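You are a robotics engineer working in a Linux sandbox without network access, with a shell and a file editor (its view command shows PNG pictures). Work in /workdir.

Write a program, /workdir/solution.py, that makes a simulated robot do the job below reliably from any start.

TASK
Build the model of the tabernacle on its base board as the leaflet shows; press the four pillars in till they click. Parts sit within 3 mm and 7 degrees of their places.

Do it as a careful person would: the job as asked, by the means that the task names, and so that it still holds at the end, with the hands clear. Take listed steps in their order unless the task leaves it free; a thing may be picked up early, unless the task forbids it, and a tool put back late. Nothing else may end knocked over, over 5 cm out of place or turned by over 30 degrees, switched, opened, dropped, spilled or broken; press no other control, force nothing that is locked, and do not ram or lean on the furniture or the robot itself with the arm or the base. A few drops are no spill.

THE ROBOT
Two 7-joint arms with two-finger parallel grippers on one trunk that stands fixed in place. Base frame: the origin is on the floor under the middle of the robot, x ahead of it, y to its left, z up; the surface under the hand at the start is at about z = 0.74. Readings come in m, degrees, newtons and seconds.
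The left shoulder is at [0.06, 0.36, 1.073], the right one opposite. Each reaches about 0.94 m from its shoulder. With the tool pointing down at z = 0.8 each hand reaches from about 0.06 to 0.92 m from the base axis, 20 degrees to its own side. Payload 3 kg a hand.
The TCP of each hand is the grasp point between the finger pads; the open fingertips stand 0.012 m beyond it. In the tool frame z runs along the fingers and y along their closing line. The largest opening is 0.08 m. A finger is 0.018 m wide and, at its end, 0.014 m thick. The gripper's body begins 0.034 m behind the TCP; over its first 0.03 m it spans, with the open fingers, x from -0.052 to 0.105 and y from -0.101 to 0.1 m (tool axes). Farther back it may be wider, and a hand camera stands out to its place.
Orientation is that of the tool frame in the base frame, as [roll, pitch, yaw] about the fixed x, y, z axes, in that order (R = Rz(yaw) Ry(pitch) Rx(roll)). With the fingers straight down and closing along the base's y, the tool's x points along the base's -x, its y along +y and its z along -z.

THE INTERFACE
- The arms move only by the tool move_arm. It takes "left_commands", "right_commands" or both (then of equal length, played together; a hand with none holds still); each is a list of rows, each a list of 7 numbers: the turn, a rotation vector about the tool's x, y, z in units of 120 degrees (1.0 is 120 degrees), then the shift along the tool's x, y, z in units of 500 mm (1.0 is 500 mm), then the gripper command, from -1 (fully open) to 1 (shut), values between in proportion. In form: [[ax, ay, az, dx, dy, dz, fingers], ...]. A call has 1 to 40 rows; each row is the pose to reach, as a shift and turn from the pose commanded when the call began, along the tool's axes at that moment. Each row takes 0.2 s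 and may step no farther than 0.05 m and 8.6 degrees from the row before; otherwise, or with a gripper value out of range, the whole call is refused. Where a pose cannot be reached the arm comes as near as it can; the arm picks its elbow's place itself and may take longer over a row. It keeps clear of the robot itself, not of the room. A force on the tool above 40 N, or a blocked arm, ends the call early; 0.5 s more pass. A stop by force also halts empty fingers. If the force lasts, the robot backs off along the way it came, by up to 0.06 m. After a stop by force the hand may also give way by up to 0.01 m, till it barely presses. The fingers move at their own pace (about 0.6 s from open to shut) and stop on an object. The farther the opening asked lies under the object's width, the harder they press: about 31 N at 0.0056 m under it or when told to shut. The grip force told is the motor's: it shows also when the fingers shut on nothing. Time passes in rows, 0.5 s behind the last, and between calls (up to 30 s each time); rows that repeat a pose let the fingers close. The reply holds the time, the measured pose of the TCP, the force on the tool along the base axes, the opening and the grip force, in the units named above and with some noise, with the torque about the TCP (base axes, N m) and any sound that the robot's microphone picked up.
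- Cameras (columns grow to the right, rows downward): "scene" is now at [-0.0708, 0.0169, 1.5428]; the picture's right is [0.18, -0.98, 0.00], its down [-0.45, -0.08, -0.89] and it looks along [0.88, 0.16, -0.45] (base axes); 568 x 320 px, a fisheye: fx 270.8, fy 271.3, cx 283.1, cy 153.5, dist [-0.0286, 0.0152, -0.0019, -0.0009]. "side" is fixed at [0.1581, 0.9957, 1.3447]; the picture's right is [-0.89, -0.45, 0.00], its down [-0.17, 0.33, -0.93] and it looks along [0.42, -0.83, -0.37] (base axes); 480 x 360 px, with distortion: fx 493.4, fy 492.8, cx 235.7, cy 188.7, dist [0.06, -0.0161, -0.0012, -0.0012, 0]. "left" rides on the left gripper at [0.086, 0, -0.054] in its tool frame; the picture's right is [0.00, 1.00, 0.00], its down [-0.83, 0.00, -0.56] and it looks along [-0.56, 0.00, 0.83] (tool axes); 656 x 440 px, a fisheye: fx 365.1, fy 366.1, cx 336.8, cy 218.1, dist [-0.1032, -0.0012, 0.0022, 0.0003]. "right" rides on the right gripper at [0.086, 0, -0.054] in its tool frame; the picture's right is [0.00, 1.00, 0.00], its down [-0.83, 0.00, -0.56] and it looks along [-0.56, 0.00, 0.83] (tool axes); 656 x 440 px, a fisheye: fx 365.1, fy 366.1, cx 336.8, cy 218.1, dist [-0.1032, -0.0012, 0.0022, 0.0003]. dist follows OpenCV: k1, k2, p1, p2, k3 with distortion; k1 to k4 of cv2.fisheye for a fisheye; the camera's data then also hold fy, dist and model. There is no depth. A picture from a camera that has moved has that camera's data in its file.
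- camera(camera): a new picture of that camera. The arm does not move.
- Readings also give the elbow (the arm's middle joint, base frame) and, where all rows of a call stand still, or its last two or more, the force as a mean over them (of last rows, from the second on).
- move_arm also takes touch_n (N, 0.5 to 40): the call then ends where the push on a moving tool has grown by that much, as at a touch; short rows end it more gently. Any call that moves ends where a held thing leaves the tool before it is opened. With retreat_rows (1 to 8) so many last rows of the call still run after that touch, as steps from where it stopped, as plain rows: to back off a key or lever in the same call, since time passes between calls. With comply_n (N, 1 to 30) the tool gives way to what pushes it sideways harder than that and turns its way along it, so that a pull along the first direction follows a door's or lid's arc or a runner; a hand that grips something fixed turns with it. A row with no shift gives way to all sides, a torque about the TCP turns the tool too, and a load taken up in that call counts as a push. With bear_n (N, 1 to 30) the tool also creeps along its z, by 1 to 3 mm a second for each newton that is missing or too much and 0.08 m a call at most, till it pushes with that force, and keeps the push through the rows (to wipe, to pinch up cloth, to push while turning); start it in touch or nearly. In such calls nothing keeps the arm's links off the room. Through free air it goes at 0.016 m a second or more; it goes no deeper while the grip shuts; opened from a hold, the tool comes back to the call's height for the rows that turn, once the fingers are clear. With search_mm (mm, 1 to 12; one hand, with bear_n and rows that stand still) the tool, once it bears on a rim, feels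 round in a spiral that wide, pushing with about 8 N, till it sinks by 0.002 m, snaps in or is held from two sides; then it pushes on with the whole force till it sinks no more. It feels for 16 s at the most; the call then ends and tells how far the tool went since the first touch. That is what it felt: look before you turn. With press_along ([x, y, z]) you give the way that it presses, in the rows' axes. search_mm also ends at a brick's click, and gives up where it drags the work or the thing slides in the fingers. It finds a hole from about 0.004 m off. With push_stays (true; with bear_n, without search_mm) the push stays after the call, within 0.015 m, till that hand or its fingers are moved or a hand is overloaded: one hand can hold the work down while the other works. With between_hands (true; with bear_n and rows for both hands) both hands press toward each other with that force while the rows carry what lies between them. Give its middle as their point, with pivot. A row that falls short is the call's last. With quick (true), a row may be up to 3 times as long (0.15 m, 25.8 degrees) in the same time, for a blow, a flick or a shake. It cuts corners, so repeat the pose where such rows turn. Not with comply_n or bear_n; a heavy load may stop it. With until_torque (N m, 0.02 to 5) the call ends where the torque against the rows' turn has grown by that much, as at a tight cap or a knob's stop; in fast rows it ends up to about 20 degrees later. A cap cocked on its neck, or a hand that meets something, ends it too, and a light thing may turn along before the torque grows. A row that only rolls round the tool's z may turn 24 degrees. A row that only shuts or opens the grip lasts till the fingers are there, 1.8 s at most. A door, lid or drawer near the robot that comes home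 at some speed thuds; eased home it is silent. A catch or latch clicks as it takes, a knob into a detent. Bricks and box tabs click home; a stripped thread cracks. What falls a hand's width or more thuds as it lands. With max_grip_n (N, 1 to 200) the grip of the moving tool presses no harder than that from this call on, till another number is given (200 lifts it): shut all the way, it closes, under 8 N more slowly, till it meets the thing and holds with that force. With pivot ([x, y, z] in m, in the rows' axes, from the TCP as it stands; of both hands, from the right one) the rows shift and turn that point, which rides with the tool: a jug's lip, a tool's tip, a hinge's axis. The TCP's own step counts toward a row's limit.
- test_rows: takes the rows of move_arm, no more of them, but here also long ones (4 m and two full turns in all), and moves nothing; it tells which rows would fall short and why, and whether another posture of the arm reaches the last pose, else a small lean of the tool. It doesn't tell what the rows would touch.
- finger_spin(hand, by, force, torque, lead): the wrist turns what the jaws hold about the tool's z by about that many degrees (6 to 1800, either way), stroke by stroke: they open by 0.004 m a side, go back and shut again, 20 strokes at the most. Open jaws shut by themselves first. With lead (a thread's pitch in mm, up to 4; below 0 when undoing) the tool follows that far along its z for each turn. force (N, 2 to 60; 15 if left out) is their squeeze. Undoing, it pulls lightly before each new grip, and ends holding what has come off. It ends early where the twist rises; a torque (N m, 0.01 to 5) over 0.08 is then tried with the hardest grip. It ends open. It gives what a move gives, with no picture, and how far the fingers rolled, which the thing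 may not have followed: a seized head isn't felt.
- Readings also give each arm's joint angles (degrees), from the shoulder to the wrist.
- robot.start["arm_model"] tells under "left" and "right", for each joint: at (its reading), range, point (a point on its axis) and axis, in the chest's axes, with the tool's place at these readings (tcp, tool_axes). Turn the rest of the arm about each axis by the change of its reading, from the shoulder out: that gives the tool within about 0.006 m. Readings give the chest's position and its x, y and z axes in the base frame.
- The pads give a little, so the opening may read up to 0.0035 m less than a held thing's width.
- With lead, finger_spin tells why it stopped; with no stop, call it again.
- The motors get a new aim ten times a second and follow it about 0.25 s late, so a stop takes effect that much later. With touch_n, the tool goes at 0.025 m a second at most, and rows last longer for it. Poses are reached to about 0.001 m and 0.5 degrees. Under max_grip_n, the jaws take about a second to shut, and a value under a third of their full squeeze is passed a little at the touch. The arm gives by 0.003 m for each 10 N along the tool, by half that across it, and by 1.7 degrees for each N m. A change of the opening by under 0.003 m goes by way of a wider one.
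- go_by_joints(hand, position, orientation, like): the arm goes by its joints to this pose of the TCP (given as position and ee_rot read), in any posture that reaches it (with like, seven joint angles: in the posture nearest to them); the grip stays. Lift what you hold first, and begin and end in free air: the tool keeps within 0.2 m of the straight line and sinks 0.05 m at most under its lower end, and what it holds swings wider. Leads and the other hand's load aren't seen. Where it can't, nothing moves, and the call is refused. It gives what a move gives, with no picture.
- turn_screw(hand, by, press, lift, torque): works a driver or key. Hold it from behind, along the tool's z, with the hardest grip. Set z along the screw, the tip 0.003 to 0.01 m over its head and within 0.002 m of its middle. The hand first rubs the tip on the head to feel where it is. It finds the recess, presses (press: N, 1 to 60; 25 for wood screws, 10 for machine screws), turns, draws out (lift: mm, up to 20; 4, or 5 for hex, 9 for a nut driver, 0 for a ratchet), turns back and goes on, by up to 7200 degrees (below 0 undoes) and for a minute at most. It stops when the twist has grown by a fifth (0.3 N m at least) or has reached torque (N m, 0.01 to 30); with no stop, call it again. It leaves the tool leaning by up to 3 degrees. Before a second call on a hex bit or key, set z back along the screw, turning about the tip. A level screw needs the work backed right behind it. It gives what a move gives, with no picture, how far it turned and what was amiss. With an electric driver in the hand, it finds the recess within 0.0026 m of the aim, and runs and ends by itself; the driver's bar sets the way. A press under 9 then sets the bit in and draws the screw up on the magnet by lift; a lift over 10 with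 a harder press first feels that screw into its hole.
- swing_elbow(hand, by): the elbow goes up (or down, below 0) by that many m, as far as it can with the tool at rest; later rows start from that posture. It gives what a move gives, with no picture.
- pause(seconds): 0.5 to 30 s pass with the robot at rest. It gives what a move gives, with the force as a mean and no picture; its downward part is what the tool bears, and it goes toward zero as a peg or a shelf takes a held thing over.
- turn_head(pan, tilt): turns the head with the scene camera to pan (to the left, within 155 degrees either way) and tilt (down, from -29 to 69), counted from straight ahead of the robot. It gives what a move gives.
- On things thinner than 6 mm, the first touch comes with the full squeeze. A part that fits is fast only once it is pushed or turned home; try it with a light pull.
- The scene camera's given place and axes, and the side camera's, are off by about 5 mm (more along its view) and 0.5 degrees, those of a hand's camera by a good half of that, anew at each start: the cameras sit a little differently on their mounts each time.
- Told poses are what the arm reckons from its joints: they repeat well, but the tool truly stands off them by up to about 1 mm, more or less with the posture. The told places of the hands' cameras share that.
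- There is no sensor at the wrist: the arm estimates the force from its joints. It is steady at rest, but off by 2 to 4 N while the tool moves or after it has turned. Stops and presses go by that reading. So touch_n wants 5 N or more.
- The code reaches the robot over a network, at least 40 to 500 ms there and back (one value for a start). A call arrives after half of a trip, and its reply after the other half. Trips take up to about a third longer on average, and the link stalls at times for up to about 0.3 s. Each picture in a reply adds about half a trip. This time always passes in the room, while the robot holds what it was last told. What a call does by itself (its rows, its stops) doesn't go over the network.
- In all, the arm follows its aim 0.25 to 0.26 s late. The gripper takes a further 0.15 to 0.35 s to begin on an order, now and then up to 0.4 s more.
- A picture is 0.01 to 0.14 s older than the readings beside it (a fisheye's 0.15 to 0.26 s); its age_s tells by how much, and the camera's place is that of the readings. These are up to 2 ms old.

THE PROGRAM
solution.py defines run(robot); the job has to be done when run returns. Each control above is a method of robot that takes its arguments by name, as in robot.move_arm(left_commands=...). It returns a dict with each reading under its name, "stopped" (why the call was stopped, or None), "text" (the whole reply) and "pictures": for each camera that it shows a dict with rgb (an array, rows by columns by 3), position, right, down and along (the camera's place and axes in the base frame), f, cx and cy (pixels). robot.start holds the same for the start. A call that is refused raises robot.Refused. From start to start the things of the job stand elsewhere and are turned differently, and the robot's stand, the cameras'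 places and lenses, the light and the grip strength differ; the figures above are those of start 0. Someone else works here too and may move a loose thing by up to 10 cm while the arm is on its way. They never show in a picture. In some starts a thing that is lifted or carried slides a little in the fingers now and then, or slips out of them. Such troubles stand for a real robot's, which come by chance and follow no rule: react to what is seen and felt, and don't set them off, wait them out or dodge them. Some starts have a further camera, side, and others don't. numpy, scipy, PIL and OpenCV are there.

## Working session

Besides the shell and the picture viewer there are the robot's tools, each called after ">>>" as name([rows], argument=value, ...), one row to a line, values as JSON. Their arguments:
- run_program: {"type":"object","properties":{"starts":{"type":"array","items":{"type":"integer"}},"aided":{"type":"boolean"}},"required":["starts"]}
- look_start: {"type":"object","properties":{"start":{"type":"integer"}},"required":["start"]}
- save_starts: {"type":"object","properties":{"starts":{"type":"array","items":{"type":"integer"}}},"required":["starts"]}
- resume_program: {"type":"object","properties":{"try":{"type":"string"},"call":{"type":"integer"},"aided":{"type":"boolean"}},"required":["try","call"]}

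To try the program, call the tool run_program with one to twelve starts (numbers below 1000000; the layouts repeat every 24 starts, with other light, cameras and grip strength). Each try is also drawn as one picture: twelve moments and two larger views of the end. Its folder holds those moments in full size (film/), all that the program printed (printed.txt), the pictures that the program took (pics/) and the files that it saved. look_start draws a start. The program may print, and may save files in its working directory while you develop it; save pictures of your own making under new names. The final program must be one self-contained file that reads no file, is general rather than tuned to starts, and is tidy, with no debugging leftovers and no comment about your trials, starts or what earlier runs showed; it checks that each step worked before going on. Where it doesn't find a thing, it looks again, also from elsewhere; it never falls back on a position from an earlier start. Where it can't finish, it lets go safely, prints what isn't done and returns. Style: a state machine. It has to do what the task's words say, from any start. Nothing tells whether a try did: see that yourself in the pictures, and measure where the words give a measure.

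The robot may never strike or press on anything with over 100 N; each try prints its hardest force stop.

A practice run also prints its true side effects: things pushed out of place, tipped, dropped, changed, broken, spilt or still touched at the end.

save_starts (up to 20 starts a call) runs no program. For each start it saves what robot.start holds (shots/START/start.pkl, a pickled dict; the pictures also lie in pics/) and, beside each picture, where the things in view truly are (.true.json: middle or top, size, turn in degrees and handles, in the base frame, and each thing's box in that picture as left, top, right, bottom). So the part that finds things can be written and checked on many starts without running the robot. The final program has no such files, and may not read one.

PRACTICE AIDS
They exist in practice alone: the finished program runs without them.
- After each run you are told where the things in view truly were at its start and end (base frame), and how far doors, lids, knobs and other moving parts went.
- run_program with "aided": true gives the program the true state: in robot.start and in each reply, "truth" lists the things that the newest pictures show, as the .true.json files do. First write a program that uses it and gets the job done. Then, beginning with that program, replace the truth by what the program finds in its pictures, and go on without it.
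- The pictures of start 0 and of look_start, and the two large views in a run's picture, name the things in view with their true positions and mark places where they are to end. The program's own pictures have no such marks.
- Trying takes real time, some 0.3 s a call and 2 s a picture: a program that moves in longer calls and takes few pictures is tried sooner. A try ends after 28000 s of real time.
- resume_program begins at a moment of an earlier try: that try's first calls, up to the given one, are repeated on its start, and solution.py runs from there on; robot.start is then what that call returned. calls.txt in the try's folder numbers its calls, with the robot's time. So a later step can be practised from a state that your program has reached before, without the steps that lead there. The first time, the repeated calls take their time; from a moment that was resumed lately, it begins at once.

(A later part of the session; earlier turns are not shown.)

```bash
cd /workdir; cat src/h_builder.py
```

```text
# ---------------------------------------------------------------- the state machine

FIRM = spread_of((0.8, 0.5, 0.5), (0.6, 1.5, 1.0))
SLIPPED = spread_of((5, 0.6, 5), (1.0, 10, 2.0))
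FEELING_ROUND = [(0, 0), (0, 0)] + [(r * np.cos(a), r * np.sin(a)) for r in (0.9, 1.7) for a in np.radians([0, 180, 90, 270])]


def viewpoint(point, distance, elevation, yaw, roll=0):
    """The tool's pose at which its camera looks at the point from that far, that steeply and that way."""
    tool = turn('z', yaw) @ turn('y', elevation - 90 + CAMERA_SLANT) @ turn('x', roll) @ DOWN
    sight = apply(tool @ turn('y', -CAMERA_SLANT), UP)
    return shift(*point - distance * sight - apply(tool, CAMERA_AT)) @ tool


class State(enum.Enum):
    SURVEY = 'survey'
    CALIBRATE = 'calibrate'
    INVENTORY = 'inventory'
    CHOOSE = 'choose'
    SEARCH = 'search'
    APPROACH = 'approach'
    GRASP = 'grasp'
    SLIDE = 'slide'
    CARRY = 'carry'
    ALIGN = 'align'
    INSERT = 'insert'
    PRESS = 'press'
    RELEASE = 'release'
    CHECK = 'check'
    RECOVER = 'recover'
    SECURE = 'secure'
    INSPECT = 'inspect'
    FINISH = 'finish'


class Builder:
    """Each state is a method that does its step, checks it and returns the next state."""

    def __init__(self, robot):
        self.arms = self.right, self.left = Arm(robot, 'right'), Arm(robot, 'left')
        self.scene, self.seats, self.views = Scene(), leaflet_seats(), []
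        self.planner = Planner(self.scene, self.arms)
        self.preparations = {4: BOARD, 5: RACK}
        self.move = self.held = self.taken = self.sought = None
        self.attempts = self.setbacks = self.heard = 0

    def run(self):
        state = State.SURVEY
        while state is not State.FINISH and self.setbacks < 25:
            try:
                state = getattr(self, state.value)()
            except Dropped:
                state = self.setback(f'the {self.move.thing.kind.name} left the hand', State.RECOVER)
            except Blocked as reason:
                state = self.setback(f'a move ended early: {reason}', State.RECOVER)
        self.finish()

    def setback(self, what, state):
        print(what)
        self.setbacks += 1
        return state

    # ---- getting about

    def travel(self, arm, target, load=None):
        """Takes an arm to a pose by a clear way, with the other arm at rest; says whether there is such a way."""
        way = plan_way(arm, target, self.scene.obstacles(), load)
        if way is None:
            return False
        other = self.left if arm is self.right else self.right
        if target is not arm.rest and apart(other.pose, other.rest)[0] > 0.02 and not self.travel(other, other.rest):
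            return False
        for pose, joints in way:
            if max(np.divide(apart(arm.pose, pose), (2 * MM, 1))) > 1:
                arm.swing(pose, joints)
        return True

    def look_from(self, arm, tools):
        """A view from the first of the poses that the arm can safely reach, as a list; empty if there is none."""
        hand, obstacles = HAND + finger_boxes(WIDEST), self.scene.obstacles()
        for tool in tools:
            if hand.clearance(tool, obstacles)[0] > 0.012 and self.travel(arm, tool):
                return [arm.look()]
        return []

    def look_down(self, arm, x, y):
        return self.look_from(arm, [viewpoint(np.array([x - back, y, TABLE_TOP]), 0.3, 90, 180) for back in (0, 0.03, 0.06, 0.1)])

    def look_ahead(self, arm, x, y):
        return self.look_from(arm, [viewpoint(np.array([x, y, TABLE_TOP]), 0.33, 65, 0)])

    def hover(self, tool, load=None):
        """The pose over this one from which the hand and its load can leave or arrive sideways."""
        boxes = finger_boxes(self.move.opening) + load if load else Boxes.of([(0, 0, 18, self.move.opening / MM, 0, 12)])
        tools = np.array([shift(z=rise) @ tool for rise in np.arange(0.015, 0.2, 0.005)])
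        return tools[np.argmax(boxes.clearance(tools, self.scene.obstacles()) > 0.012)]

    # ---- getting to know the scene

    def survey(self):
        """Looks over the table and finds it, the board and the leaflet."""
        scene = self.scene
        self.views = self.look_ahead(self.left, 0.64, 0.08) + self.look_ahead(self.right, 0.64, -0.15)
        self.views += self.look_ahead(self.right, 0.64, -0.36)
        if not scene.find_table(self.views):
            return self.setback('the table is not found', State.FINISH)
        (front, right), left = scene.low, scene.high[1]
        for arm, x, y in ((self.right, 0.27, right + 0.19), (self.right, 0.15, right + 0.43), (self.left, 0.29, left - 0.06),
                          (self.left, 0.13, left - 0.08)):
            self.views += self.look_down(arm, front + x, y)
        if not (scene.find_table(self.views) and scene.find_stand(self.views, BOARD) and scene.find_leaflet(self.views)):
            return self.setback('the board or the leaflet is not found', State.SURVEY)
        return State.CALIBRATE

    def calibrate(self):
        """Finds how each camera sits on its hand, from views of the board from many sides."""
        board = self.scene.one(BOARD)
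        for arm, aside, doubt, angles in (
                (self.right, -0.02, spread_of((8, 8, 2), (0.1, 0.1, 2)),
                 ((85, 150, 0), (56, 80, 0), (35, 0, 0), (56, 0, 25), (56, 0, -25), (75, 0, 0), (56, -80, 0))),
                (self.left, 0.1, spread_of((1, 1, 0.3), (0.1, 0.1, 0.2)),
                 ((85, 150, 0), (50, 60, 0), (35, 0, 0), (56, 0, -25), (75, 0, 0), (56, -80, 0)))):
            point = board.pose[:3, 3] + (-0.015, aside, BOARD_TOP * MM)
            views = [view for view in self.views if view.side == arm.side and np.linalg.norm(view.eye - point) < 0.4]
            for angle in angles:
                views += self.look_from(arm, [viewpoint(point + (-back, 0, 0), distance, *angle)
                                              for back in (0, 0.04, 0.08) for distance in (0.18, 0.2, 0.22, 0.25)])
            mount, pose, quality = calibrate(views, board.body, doubt, [self.scene.table])
            if quality < 0.65:
                return self.setback(f'the {arm.side} camera does not see the board as expected', State.SURVEY)
            arm.mount, board.pose = mount, pose
            for view in self.views:
                view.pose = view.told @ mount if view.side == arm.side else view.pose
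        return State.INVENTORY

    def inventory(self):
        """Finds the rack, the holder and the small parts."""
        scene = self.scene
        scene.find_table(self.views)
        scene.find_leaflet(self.views)
        if not all(scene.find_stand(self.views, kind) for kind in (RACK, HOLDER)):
            return self.setback('the rack or the holder is not found', State.SURVEY)
        scene.things += [Thing(kind, None) for kind in FURNITURE if not scene.all(kind)]
        scene.find_furniture(self.views)
        scene.unknown = Boxes.of([])
        for thing in scene.present():
            thing.home = thing.pose
        return State.CHOOSE

    def search(self):
        """Looks for a thing that is not where it was thought to be: round that place, and then all over the table."""
        scene, (thing, near) = self.scene, self.sought
        if thing.kind not in LOADS:
            thing.pose = None
        scene.unknown = Boxes.of([(*near[:2] / MM, 260, 260, 0, scene.top / MM + 100 * thing.kind.height / 0.08)])
        (front, right), left, views = scene.low, scene.high[1], []
        for x, y in (near[:2], (front + 0.1, right + 0.2), (front + 0.1, left - 0.4), (front + 0.1, left - 0.15)):
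            arm = self.left if y > 0 else self.right
            views += self.look_down(arm, x, np.clip(y, right + 0.14, left)) + self.look_ahead(arm, x, np.clip(y, right + 0.14, left))
            if thing.kind in LOADS:
                before = thing.pose
                if views and scene.find_stand(views, thing.kind):
                    thing.home = thing.pose @ inverse(before) @ thing.home
                    break
            elif views and thing.kind in FURNITURE:
                scene.find_furniture(views)
                if thing.pose is not None:
                    break
        else:
            return self.setback(f'the {thing.kind.name} is not found', State.FINISH)
        scene.unknown = Boxes.of([])
        return State.CHOOSE

    def seek(self, thing, near):
        self.sought = thing, near
        return State.SEARCH

    # ---- one move of one thing

    def open_seats(self):
        return [seat for seat in self.seats if all(thing.seat is not seat for thing in self.scene.things)]

    def choose(self):
        """Picks the next move."""
        scene, seats = self.scene, self.open_seats()
        for thing in scene.things:
            if thing.pose is None:
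                return self.seek(thing, scene.one(BOARD).pose[:3, 3])
        self.move, self.attempts = None, 0
        if not seats:
            self.move = self.planner.push_home()
            return State.APPROACH if self.move else State.INSPECT
        if seats[0].step in self.preparations:
            self.move = self.planner.draw_near(self.preparations[seats[0].step])
        if not self.move:
            self.preparations.pop(seats[0].step, None)
            moves = (self.planner.next_move(seat) for seat in seats if seat.step == seats[0].step)
            self.move = next(filter(None, moves), None)
        return State.APPROACH if self.move else self.setback(f'no way is found to fit the {seats[0].kind.name}', State.FINISH)

    def approach(self):
        """Goes over the thing and sees that it is still there."""
        arm, thing = self.move.arm, self.move.thing
        if not self.travel(arm, self.hover(thing.pose @ self.move.grip)):
            raise Blocked('no clear way to the thing')
        arm.open(self.move.opening)
        before = thing.pose
        if not self.scene.confirm([arm.look()], thing):
            return self.setback(f'the {thing.kind.name} is not where it was', self.seek(thing.root, before[:3, 3]))
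        distance, angle = apart(before, thing.pose)
        self.move.shift = (self.move.goal.pose - before)[:3, 3]
        return State.CHOOSE if distance > 5 * MM or angle > 10 else State.GRASP

    def grasp(self):
        """Lowers the open fingers round the thing, centres them by a close view and shuts them."""
        move, arm, thing = self.move, self.move.arm, self.move.thing
        tool = thing.pose @ move.grip
        arm.move(shift(z=arm.pose[2, 3] - tool[2, 3]) @ tool)
        arm.move(tool, 0.05)
        if not self.scene.confirm([arm.look()], thing, 2.5):
            arm.move(self.hover(tool))
            return self.setback(f'the {thing.kind.name} is not between the fingers', self.seek(thing.root, tool[:3, 3]))
        arm.move(thing.pose @ move.grip, 0.02, np.zeros(3))
        if thing.kind is not RACK and not arm.shut(move.width if move.goal.seat else 0, move.width):
            arm.open(move.opening)
            arm.move(self.hover(tool))
            return self.setback(f'the grip on the {thing.kind.name} is not as it should be', State.CHOOSE)
        if move.slides:
            return State.SLIDE
        self.held = self.taken = inverse(move.grip)
        thing.pose = thing.host = thing.seat = None
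        return State.CARRY

    def slide(self):
        """Slides a stand over the table, lets go of it and sees where it has come to."""
        move, arm, stand = self.move, self.move.arm, self.move.thing.root
        start = arm.pose
        try:
            arm.move(shift(*move.shift) @ start, 0.03)
        finally:
            self.scene.move(stand, shift(*(arm.pose - start)[:2, 3]) @ stand.pose)
        if stand is move.thing and stand.kind is RACK:
            arm.move(shift(*-0.005 * unit(move.shift)) @ arm.pose)
        arm.open(move.width + RELEASE)
        arm.move(self.hover(arm.pose))
        if not self.scene.confirm([arm.look()], stand, 7):
            return self.seek(stand, stand.pose[:3, 3])
        self.preparations = {step: kind for step, kind in self.preparations.items()
                             if kind is not stand.kind or step > min([seat.step for seat in self.open_seats()], default=9)}
        return State.CHOOSE

    def load(self):
        return self.move.thing.kind.boxes.at(self.held)

    def aim(self, above=0.0, aside=(0, 0)):
        """The tool's pose that has the held thing so high over its goal and so many mm beside it."""
        return shift(*np.multiply(aside, MM), above) @ self.move.goal.pose @ inverse(self.held)

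    def height(self):
        return (self.move.arm.pose @ self.held - self.move.goal.pose)[2, 3]

    def lead_point(self):
        """The point of the held thing that meets its seat first, in the tool's frame."""
        return apply(self.held, (0, 0, BAR * MM if self.move.thing.kind in CURTAINS else 0))

    def sight_load(self, view):
        """Finds how the thing lies in the hand, and where its goal's host is."""
        host, body = self.move.goal.host, Body(self.move.thing.kind.shape, view.tool @ self.held)
        if host and not self.scene.confirm([view], host, 2.5, [body]):
            return False
        others, body = self.scene.bodies(), Body(body.shape, view.tool @ self.taken)
        fit = Fit([view], body, others, FIRM, 1.8, view.tool)
        if fit.quality < 0.7:
            slipped = Fit([view], body, others, SLIPPED, 6, view.tool)
            if slipped.quality > fit.quality + 0.12:
                fit, self.taken = slipped, inverse(view.tool) @ slipped.pose
        self.held = inverse(view.tool) @ fit.pose
        return fit.quality > 0.25

    def carry(self):
        """Lifts the thing and brings it over its goal."""
        arm = self.move.arm
        arm.move(self.hover(arm.pose, self.load()), 0.06)
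        if not self.travel(arm, self.hover(self.aim(), self.load()), self.load()):
            raise Blocked('no clear way to the goal')
        if not self.move.goal.seat:
            return State.INSERT
        self.sight_load(arm.look())
        return State.ALIGN

    def align(self):
        """Lowers the thing to just over its goal and sets it true there by sight."""
        arm, above = self.move.arm, 3 * MM + self.move.goal.seat.depth
        for _ in range(3):
            arm.move(self.aim(max(above, self.height())), 0.05)
            arm.move(self.aim(above), 0.05)
            self.sight_load(arm.look())
            distance, angle = apart(arm.pose @ self.held, shift(z=above) @ self.move.goal.pose)
            if distance < 2.2 * MM and angle < 2:
                break
        return State.INSERT

    def insert(self):
        """Feels the thing down, and checks by its depth that it has gone in."""
        move, arm, seat = self.move, self.move.arm, self.move.goal.seat
        depth, aside = seat.depth if seat else 0.0, FEELING_ROUND[self.attempts % len(FEELING_ROUND)]
        arm.move(self.aim(depth + (2.5 if seat else 7) * MM, aside), 0.03, self.lead_point() if seat else None)
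        self.heard = len(arm.sounds)
        hung = seat and move.thing.kind in CURTAINS
        arm.feel(shift(z=(depth - 2 * MM if hung else -4 * MM) - self.height()) @ arm.pose)
        height = self.height()
        if move.thing.kind is PILLAR and height < depth - 2.2 * MM:
            return State.PRESS
        if not seat or height < (depth - 0.8 * MM if hung else 0.45 * depth):
            return State.RELEASE
        self.attempts += 1
        if self.attempts >= len(FEELING_ROUND):
            raise Blocked(f'the {move.thing.kind.name} does not go in')
        arm.move(shift(z=max(3 * MM, depth + 3 * MM - height)) @ arm.pose, 0.02)
        return State.ALIGN

    def press(self):
        """Presses a pillar home till it clicks."""
        arm = self.move.arm
        home = shift(z=-10 * MM) @ arm.pose
        for force in (12, 18, 26):
            if 'snap' in arm.sounds[self.heard:]:
                break
            arm.feel(home, force)
        if 'snap' in arm.sounds[self.heard:]:
            return State.RELEASE
        self.attempts += 1
        arm.move(self.aim(self.move.goal.seat.depth + 3 * MM), 0.02)
        return self.setback('the pillar has not clicked', State.ALIGN)

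    def release(self):
        move, arm, thing = self.move, self.move.arm, self.move.thing
        arm.open(move.width + RELEASE)
        thing.pose, thing.host, self.held = move.goal.pose, move.goal.host, None
        arm.move(self.hover(arm.pose), 0.05)
        return State.CHECK

    def check(self):
        """Sees that the thing has stayed where it was put."""
        move, thing = self.move, self.move.thing
        if not self.scene.confirm([move.arm.look()], thing, 2.5 if move.goal.seat else 5):
            return self.setback(f'the {thing.kind.name} is not where it was put', self.seek(thing, thing.pose[:3, 3]))
        distance, angle = apart(thing.pose, move.goal.pose)
        if not move.goal.seat:
            thing.detours += 1
        elif distance < 2.5 * MM and angle < 5:
            thing.seat, thing.pose = move.goal.seat, move.goal.pose
        else:
            return self.setback(f'the {thing.kind.name} does not sit right', State.CHOOSE)
        return State.CHOOSE

    def recover(self):
        arm, thing = self.move.arm, self.move.thing
        if arm.width:
            return State.FINISH
        near = arm.pose[:3, 3]
        arm.step(shift(z=0.06) @ arm.pose)
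        arm.open(WIDEST)
        self.held = None
        return self.seek(thing if thing.pose is None else thing.root, near)

    def poke(self, point, force):
        """Presses straight down on a point with one shut fingertip; tells what is heard meanwhile."""
        arm, tool = self.planner.fingertip_over(point + 4 * MM * UP)
        if not arm or not self.travel(arm, shift(z=0.02) @ tool):
            raise Blocked('no clear way to press')
        arm.open(0.0)
        arm.move(tool, 0.05, np.zeros(3))
        start, heard = arm.pose, len(arm.sounds)
        arm.step(shift(z=-10 * MM) @ start, 0.008, touch_n=force)
        arm.move(shift(z=0.02) @ start, 0.03)
        return arm.sounds[heard:]

    def secure(self):
        """Presses each pillar by its pin, since one was heard to come loose."""
        for pillar in self.scene.all(PILLAR):
            for _ in range(3 if pillar.seat else 0):
                if self.poke(apply(pillar.pose, (0, 0, PIN_TIP * MM)), 6)[-1:] != ['pop']:
                    break
        for arm in self.arms:
            arm.sounds.clear()
        return State.INSPECT

    def inspect(self):
        if any('pop' in arm.sounds for arm in self.arms):
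            return State.SECURE
        return State.FINISH

    def finish(self):
        for arm in self.arms:
            self.travel(arm, arm.rest)
        if self.open_seats():
            print('not done:', ', '.join(seat.kind.name for seat in self.open_seats()))


def run(robot):
    Builder(robot).run()
```

```bash
cd /workdir; cat src/g_planner.py
```

```text
# ---------------------------------------------------------------- choosing grips and ways

RELEASE = 8 * MM


@functools.lru_cache(maxsize=None)
def grips_of(kind, rough):
    """The tool's poses in a kind's frame that hold it and otherwise keep off it, with their widths and their costs.

    Rough grips take it from any side and also askew. They do for fetching it out of a corner, not for fitting it in.
    """
    grips = [(spot_on(*point, direction - 90), width * MM, 0.0) for point, direction, width in kind.grips]
    for direction, (roll, z) in itertools.product(range(0, 180, 10), kind.rough if rough else ()):
        centre = spot_on(0, 0, z, direction - 90) @ turn('x', roll)
        near = [solid.corners for solid in kind.shape.solids if -6 < solid.corners[:, 2].max() / MM - z]
        grips.append((centre, np.ptp(apply(inverse(centre), np.concatenate(near))[:, 1]), 4.0 + abs(roll) / 6))
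    rows = []
    for centre, width, cost in grips:
        orbit = np.array([centre @ turn('y', tilt) @ DOWN @ turn('z', flip) @ shift(z=-PAD_POINT)
                          for tilt in np.arange(0, 360, 5) for flip in (0, 180)])
        free = HAND.clearance(orbit, kind.boxes) > 3 * MM
        free &= finger_boxes(width + RELEASE).clearance(orbit, kind.boxes) > 0.3 * MM
        rows += [(pose, width, cost) for pose in orbit[free]]
    return tuple(np.array(column) for column in zip(*rows))


def crowding(clearance, least, ample):
    """A cost that grows as a clearance (in m) falls from ample to least (in mm), and is endless below that."""
    return np.where(clearance < least * MM, np.inf, ((ample - clearance / MM) / (ample - least)).clip(0) ** 2)


def hand_cost(tools, gaps, obstacles):
    """How cramped the hand is at each pose, with the fingers at each gap."""
    gaps = np.ceil(gaps / (2 * MM)) * 2 * MM
    rows = np.c_[tools.reshape(-1, 16), gaps].round(5)
    _, first, back = np.unique(rows, axis=0, return_index=True, return_inverse=True)
    tools, gaps = tools[first], gaps[first]
    cost = 3 * crowding(HAND.clearance(tools, obstacles), 3, 16)
    for gap in np.unique(gaps[np.isfinite(cost)]):
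        some = np.isfinite(cost) & (gaps == gap)
        cost[some] += 1.5 * crowding(finger_boxes(gap).clearance(tools[some], obstacles), 1, 6)
    return cost[back.ravel()]


def reach_cost(arm, tools):
    """How awkward each pose is for the arm."""
    slant = np.degrees(np.arccos(np.clip(-tools[..., 2, 2], -1, 1)))
    wound = (np.abs(arm.kinematics.roll(tools)) - 135).clip(0)
    return (2 * crowding(0.719 - arm.kinematics.stretch(tools), 6, 50) + np.where(slant > 80, np.inf, (slant / 30) ** 2)
            + (wound / 25) ** 2)


class Goal:
    """Where a thing is to go: a spot on a host or else on the table, and the seat that it fills there, if any."""

    def __init__(self, spot, host=None, seat=None):
        self.spot, self.host, self.seat = spot, host, seat

    @property
    def pose(self):
        return self.host.pose @ self.spot if self.host else self.spot


class Move:
    """How an arm brings a thing to a goal: the tool's pose in the thing's frame, the width there and the opening before.

    If the move slides, the thing stays in its stand and serves as a handle to slide that stand over the table.
    """

    def __init__(self, arm, thing, goal, grip, width, opening, cost):
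        self.arm, self.thing, self.goal, self.grip, self.width, self.opening = arm, thing, goal, grip, width, opening
        self.cost, self.slides = cost, False


def cheapest(moves):
    return min(filter(None, moves), key=lambda move: move.cost, default=None)


def plan_move(arms, thing, goals, obstacles, later_obstacles=None, rough=False):
    """The best way for one of the arms to bring the thing from where it is to one of the goals, or None."""
    later_obstacles = later_obstacles or obstacles
    grips, widths, extras = grips_of(thing.kind, rough)
    picks, places = thing.pose @ grips, np.array([goal.pose for goal in goals])[:, None] @ grips
    costs = np.array([reach_cost(arm, picks) + reach_cost(arm, places) for arm in arms]) + extras
    some = np.isfinite(costs).any((0, 1))
    if not some.any():
        return None
    openings = np.minimum(widths + np.array([[22], [14], [8]]) * MM, WIDEST)
    entries = np.full(openings.shape, np.inf)
    entries[:, some] = [hand_cost(picks[some], gaps[some], obstacles) + extra for gaps, extra in zip(openings, (0, 0.3, 1))]
    costs += entries.min(0)
    some = np.isfinite(costs).any(0)
    if not some.any():
        return None
    costs[:, some] += hand_cost(places[some], np.broadcast_to(widths + RELEASE, some.shape)[some], later_obstacles)
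    costs += [0.3 * ((arm.kinematics.roll(picks) - arm.kinematics.roll(places)) / 180) ** 2 for arm in arms]
    known = {}

    def reachable(arm, tool, boxes):
        key = (arm, tool.round(4).tobytes())
        if key not in known:
            known[key] = arm.kinematics.posture(tool, boxes) is not None
        return known[key]

    for index in np.argsort(costs, axis=None):
        side, goal, grip = np.unravel_index(index, costs.shape)
        if np.isinf(costs.flat[index]) or len(known) > 60:
            return None
        if reachable(arms[side], places[goal, grip], later_obstacles) and reachable(arms[side], picks[grip], obstacles):
            return Move(arms[side], thing, goals[goal], grips[grip], widths[grip], openings[entries[:, grip].argmin(), grip],
                        costs.flat[index])
    return None


class Planner:
    """Chooses the next move toward filling a seat: the part's own, or one that first brings it near or makes room."""

    EASY, EXTRA, HOPELESS = 4.5, 2.5, 40.0

    def __init__(self, scene, arms):
        self.scene, self.arms = scene, arms

    def plan(self, thing, goals, rough=False):
        return plan_move(self.arms, thing, goals, self.scene.obstacles(self.scene.riders(thing)), rough=rough)

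    def fingertip_over(self, point):
        """The arm and the tool's pose that best have the end of one shut finger at the point."""
        tools = np.array([upright(*point, yaw) @ turn('y', tilt) @ DOWN @ shift(0, 7 * MM, -FINGERTIP)
                          for yaw in range(0, 360, 15) for tilt in (0, -7, 7, -14, 14)])
        obstacles = self.scene.obstacles()
        costs = [reach_cost(arm, tools) + 3 * crowding(HAND.clearance(tools, obstacles), 3, 16) for arm in self.arms]
        for index in np.argsort(costs, axis=None)[:min(30, np.isfinite(costs).sum())]:
            arm, tool = self.arms[index // len(tools)], tools[index % len(tools)]
            if arm.kinematics.posture(tool, obstacles) is not None:
                return arm, tool
        return None, None

    def draw_near(self, kind):
        """The first move for sliding the board or the rack toward the robot, if that gains much."""
        stand = self.scene.one(kind)
        poses = [pose for pose in self.berths(stand) if stand.pose[0, 3] - pose[0, 3] > 0.015]
        return next(filter(None, (self.slide(stand, pose) for pose in poses)), None)

    def push_home(self):
        """The first move for bringing the rack back to where it stood."""
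        rack = self.scene.one(RACK)
        way = apply(inverse(rack.pose), rack.home[:3, 3])[0]
        return self.slide(rack, rack.pose @ shift(way)) if abs(way) > 0.02 else None

    def next_move(self, seat):
        cost, move = self.difficulty(seat)
        if cost > self.EASY + self.EXTRA:
            for thing, pose, first in self.rearrangements(seat):
                if first.cost < cost:
                    with self.scene.supposing(thing, pose):
                        after = self.difficulty(seat)[0] + first.cost
                    cost, move = (after, first) if after < cost else (cost, move)
        return move

    def difficulty(self, seat):
        """What it costs to fill the seat as things stand, and the first move for it; without one, how far from possible it is."""
        host = self.scene.one(seat.host)
        goals = [Goal(seat.spot @ turn('z', yaw), host, seat) for yaw in np.arange(0, 360, 360 / seat.kind.turns)]
        parts = [thing for thing in self.scene.present() if thing.kind is seat.kind and not thing.seat]
        move = cheapest(self.plan(thing, goals) for thing in parts)
        if not move or move.cost > self.EASY:
            move = cheapest([move] + [self.detour(thing, goals) for thing in parts if thing.kind in FURNITURE])
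        if move:
            return move.cost, move
        taken = cheapest(self.plan(thing, [Goal(thing.pose)], True) for thing in parts)
        with self.scene.supposing(parts[0], goals[0].pose):
            put = self.plan(parts[0], goals[:1])
        return self.HOPELESS + sum(end.cost if end else self.HOPELESS for end in (taken, put)), None

    def free_spots(self, thing, lane=None):
        """A few roomy places on the table's front where the thing can stand for a while."""
        scene = self.scene
        others = sum((other.boxes for other in scene.present([thing])), lane or Boxes.of([]))
        grid = np.mgrid[scene.low[0] + 0.04:scene.low[0] + 0.3:0.015, scene.low[1] + 0.12:scene.high[1] - 0.04:0.015].reshape(2, -1).T
        low, high = (others.distance(np.c_[grid, np.full(len(grid), scene.top + z)]) for z in (0.008, 0.08))
        score = 3 * low.clip(0, 0.06) + high.clip(0, 0.12) - 0.25 * np.linalg.norm(grid - (scene.low[0] + 0.06, 0), axis=1)
        score[low < thing.kind.shape.radius + 0.008] = -np.inf
        spots = []
        while len(spots) < 3 and np.isfinite(score.max()):
            spots.append(grid[score.argmax()])
            score[np.linalg.norm(grid - spots[-1], axis=1) < 0.07] = -np.inf
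        return spots

    def set_aside(self, thing, spot):
        yaws = yaw_of(self.scene.one(BOARD).pose) + np.arange(0, 360, max(45, 180 / thing.kind.turns))
        return self.plan(thing, [Goal(upright(*spot, self.scene.top, yaw)) for yaw in yaws], True)

    def detour(self, thing, goals):
        """A move that sets the thing down where it can be gripped anew, at the cost of both moves."""
        moves = []
        for spot in self.free_spots(thing):
            first = self.set_aside(thing, spot)
            if first:
                with self.scene.supposing(thing, first.goal.pose):
                    second = self.plan(thing, goals)
                if second:
                    first.cost += second.cost + self.EXTRA * (1 + thing.detours)
                    moves.append(first)
        return cheapest(moves)

    def rearrangements(self, seat):
        """Changes that may make room, each as a thing, its new pose and the first move toward that."""
        scene = self.scene
        parts = [thing.pose[:2, 3] for thing in scene.present() if thing.kind is seat.kind and not thing.seat]
        for thing in scene.present():
            if thing.kind in FURNITURE and not thing.host and 0 < min(np.linalg.norm(thing.pose[:2, 3] - parts, axis=1)) < 0.13:
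                move = self.clear_away(thing)
                if move:
                    yield thing, move.goal.pose, move
        for stand in (scene.one(BOARD), scene.one(RACK), scene.one(HOLDER)):
            for pose in self.berths(stand):
                move = self.slide(stand, pose)
                if move:
                    yield stand, pose, move

    def clear_away(self, thing, lane=None):
        move = cheapest(self.set_aside(thing, spot) for spot in self.free_spots(thing, lane))
        if move:
            move.cost = 0.3 * move.cost + self.EXTRA * (1 + thing.detours)
        return move

    def berths(self, stand):
        """Poses to which a stand may slide. The board and the holder stay near their homes; the rack is pushed back later."""
        place = stand.pose[:3, 3]
        if stand.kind is RACK:
            foremost = min([thing.pose[0, 3] for thing in self.scene.riders(stand)[1:]] + [place[0] + 0.01])
            most = (foremost - self.scene.low[0] - 0.05) / stand.pose[0, 0]
            ways = np.r_[np.arange(-most, -0.015, 0.04), np.arange(0.06, self.scene.low[0] + 0.37 - place[0], 0.06)]
            aims = [stand.pose @ shift(way) for way in ways]
        elif stand.kind is BOARD:
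            aims = [shift(*stand.home[:2, 3] + (-0.042, 0) - place[:2]) @ stand.pose]
        else:
            ways = [apply(turn('z', yaw), unit((thing.pose[:3, 3] - place) * (1, 1, 0)))
                    for thing in self.scene.riders(stand) if thing is not stand for yaw in (-15, 15)]
            aims = [shift(*0.042 * way) @ stand.pose for way in ways]
            aims = [aim for aim in aims if apart(aim, stand.home)[0] < 0.044]
        fixed = [thing for thing in self.scene.present(self.scene.riders(stand)) if thing.host or thing.kind not in FURNITURE]
        poses = []
        for aim in aims:
            lane = self.lane(stand, aim)
            room = [boxes.clearance(np.eye(4), sum((thing.boxes for thing in fixed), Boxes.of([])))[0] for boxes in lane]
            clear = np.cumprod((np.array(room) > min(0.004, room[0] - 0.5 * MM))).sum() - 1
            pose = shift(*(aim[:3, 3] - place) * clear / (len(lane) - 1)) @ stand.pose
            if self.scene.inside(pose[:3, 3], 0.035) and all(apart(pose, other)[0] > 0.012 for other in poses + [stand.pose]):
                poses.append(pose)
        return poses

    def lane(self, stand, pose):
        """The boxes of a stand and its load at each step of a straight slide to the pose."""
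        boxes, way = sum((thing.boxes for thing in self.scene.riders(stand)), Boxes.of([])), pose[:3, 3] - stand.pose[:3, 3]
        return [boxes.at(shift(*part * way)) for part in np.linspace(0, 1, 15)]

    def slide(self, stand, pose):
        """The first move for sliding a stand to the pose: the slide itself, or taking a small part out of its lane."""
        scene, way = self.scene, pose[:3, 3] - stand.pose[:3, 3]
        lane = sum(self.lane(stand, pose)[1:], Boxes.of([]))
        loose = [thing for thing in scene.present() if thing.kind in FURNITURE and not thing.host]
        clearing = [self.clear_away(thing, lane) for thing in loose if thing.boxes.clearance(np.eye(4), lane)[0] < 0.004]
        if not all(clearing):
            return None
        gone, moves = [move.thing for move in clearing], []
        for handle in self.handles(stand, way):
            with scene.supposing(stand, pose):
                goal, later = Goal(handle.pose), scene.obstacles([handle] + gone)
            move = plan_move(self.arms, handle, [goal], scene.obstacles([handle] + gone), later)
            if move:
                tools = [shift(*part * way) @ handle.pose @ move.grip for part in np.linspace(0, 1, 12)]
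                hand = HAND + finger_boxes(move.opening)
                if hand.clearance(tools, scene.obstacles(scene.riders(stand) + gone)).min() > 2 * MM:
                    move.slides, move.cost = True, 0.3 * move.cost + self.EXTRA + 3 * np.linalg.norm(way)
                    moves.append(move)
        if not moves:
            return None
        first = clearing[0] if clearing else cheapest(moves)
        first.cost = cheapest(moves).cost + sum(move.cost for move in clearing)
        return first

    def handles(self, stand, way):
        """By what a stand can be slid this way without turning much."""
        loads = [thing for thing in self.scene.riders(stand) if thing is not stand]
        if stand.kind is HOLDER:
            return [thing for thing in loads if unit((thing.pose - stand.pose)[:2, 3]) @ unit(way[:2]) > 0.9]
        if stand.kind is RACK and loads:
            return sorted(loads, key=lambda thing: thing.pose[0, 3])[:2]
        return [stand]


def plan_way(arm, target, obstacles, load=None):
    """The lowest clear way to the target, as the poses and postures between which the joints turn evenly, or None.

    The load is the boxes of what the hand holds, in the tool's frame.
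    """
    kinematics, hand = arm.kinematics, HAND + finger_boxes(max(arm.gap, arm.opening))
    hand = hand + load if load else hand
    end = kinematics.posture(target, obstacles, arm.joints)
    if end is None:
        return None
    ends = np.array([arm.pose, target])
    needed = max(1e-4, min(0.012, hand.clearance(ends, obstacles).min() - MM))

    def stop_near(pose, joints):
        found = kinematics.solve(pose, joints[None], any_roll=True)
        return (kinematics.forward(found)[0][0], found[0]) if len(found) else None

    def connect(a, b, splits=2):
        """The stops after a that lead to b; a stretch that strays from the straight line is split."""
        joints = a[1] + np.linspace(0, 1, 7 + 2 * int(np.abs(b[1] - a[1]).max() / 0.08))[:, None] * (b[1] - a[1])
        tools = kinematics.forward(joints)[0]
        strays = tools[:, :3, 3] - np.linspace(tools[0, :3, 3], tools[-1, :3, 3], len(tools))
        if np.linalg.norm(strays, axis=1).max() > 0.05 or np.abs(strays[:, 2]).max() > 0.02:
            half = len(tools) // 2
            middle = splits and stop_near(shift(*-strays[half]) @ tools[half], joints[half])
            first = middle and connect(a, middle, splits - 1)
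            second = first and connect(middle, b, splits - 1)
            return first + second if second else None
        clear = hand.clearance(tools, obstacles).min() > needed and kinematics.clearance(joints, obstacles).min() > 0.008
        return [b] if clear else None

    for rise, inset in sorted(itertools.product((0, 0.025, 0.05, 0.08, 0.12, 0.17, 0.23), (0, 0.06, 0.14)), key=sum):
        height, branches = ends[:, 2, 3].min() + rise, [[(arm.pose, arm.joints)], [(target, end)]]
        for branch in branches:
            pose = branch[0][0]
            raised = shift(z=max(0, height - pose[2, 3])) @ pose
            for via in (raised, shift(*inset * unit(np.array([0.5, -0.15, pose[2, 3]]) - pose[:3, 3])) @ raised):
                if branch[-1] and apart(via, branch[-1][0])[0] > 5 * MM:
                    branch.append(stop_near(via, branch[-1][1]))
        stops, way = branches[0] + branches[1][::-1], []
        for a, b in zip(stops, stops[1:]):
            stretch = a and b and connect(a, b)
            if not stretch:
                break
            way += stretch
        else:
            return way
    return None
```

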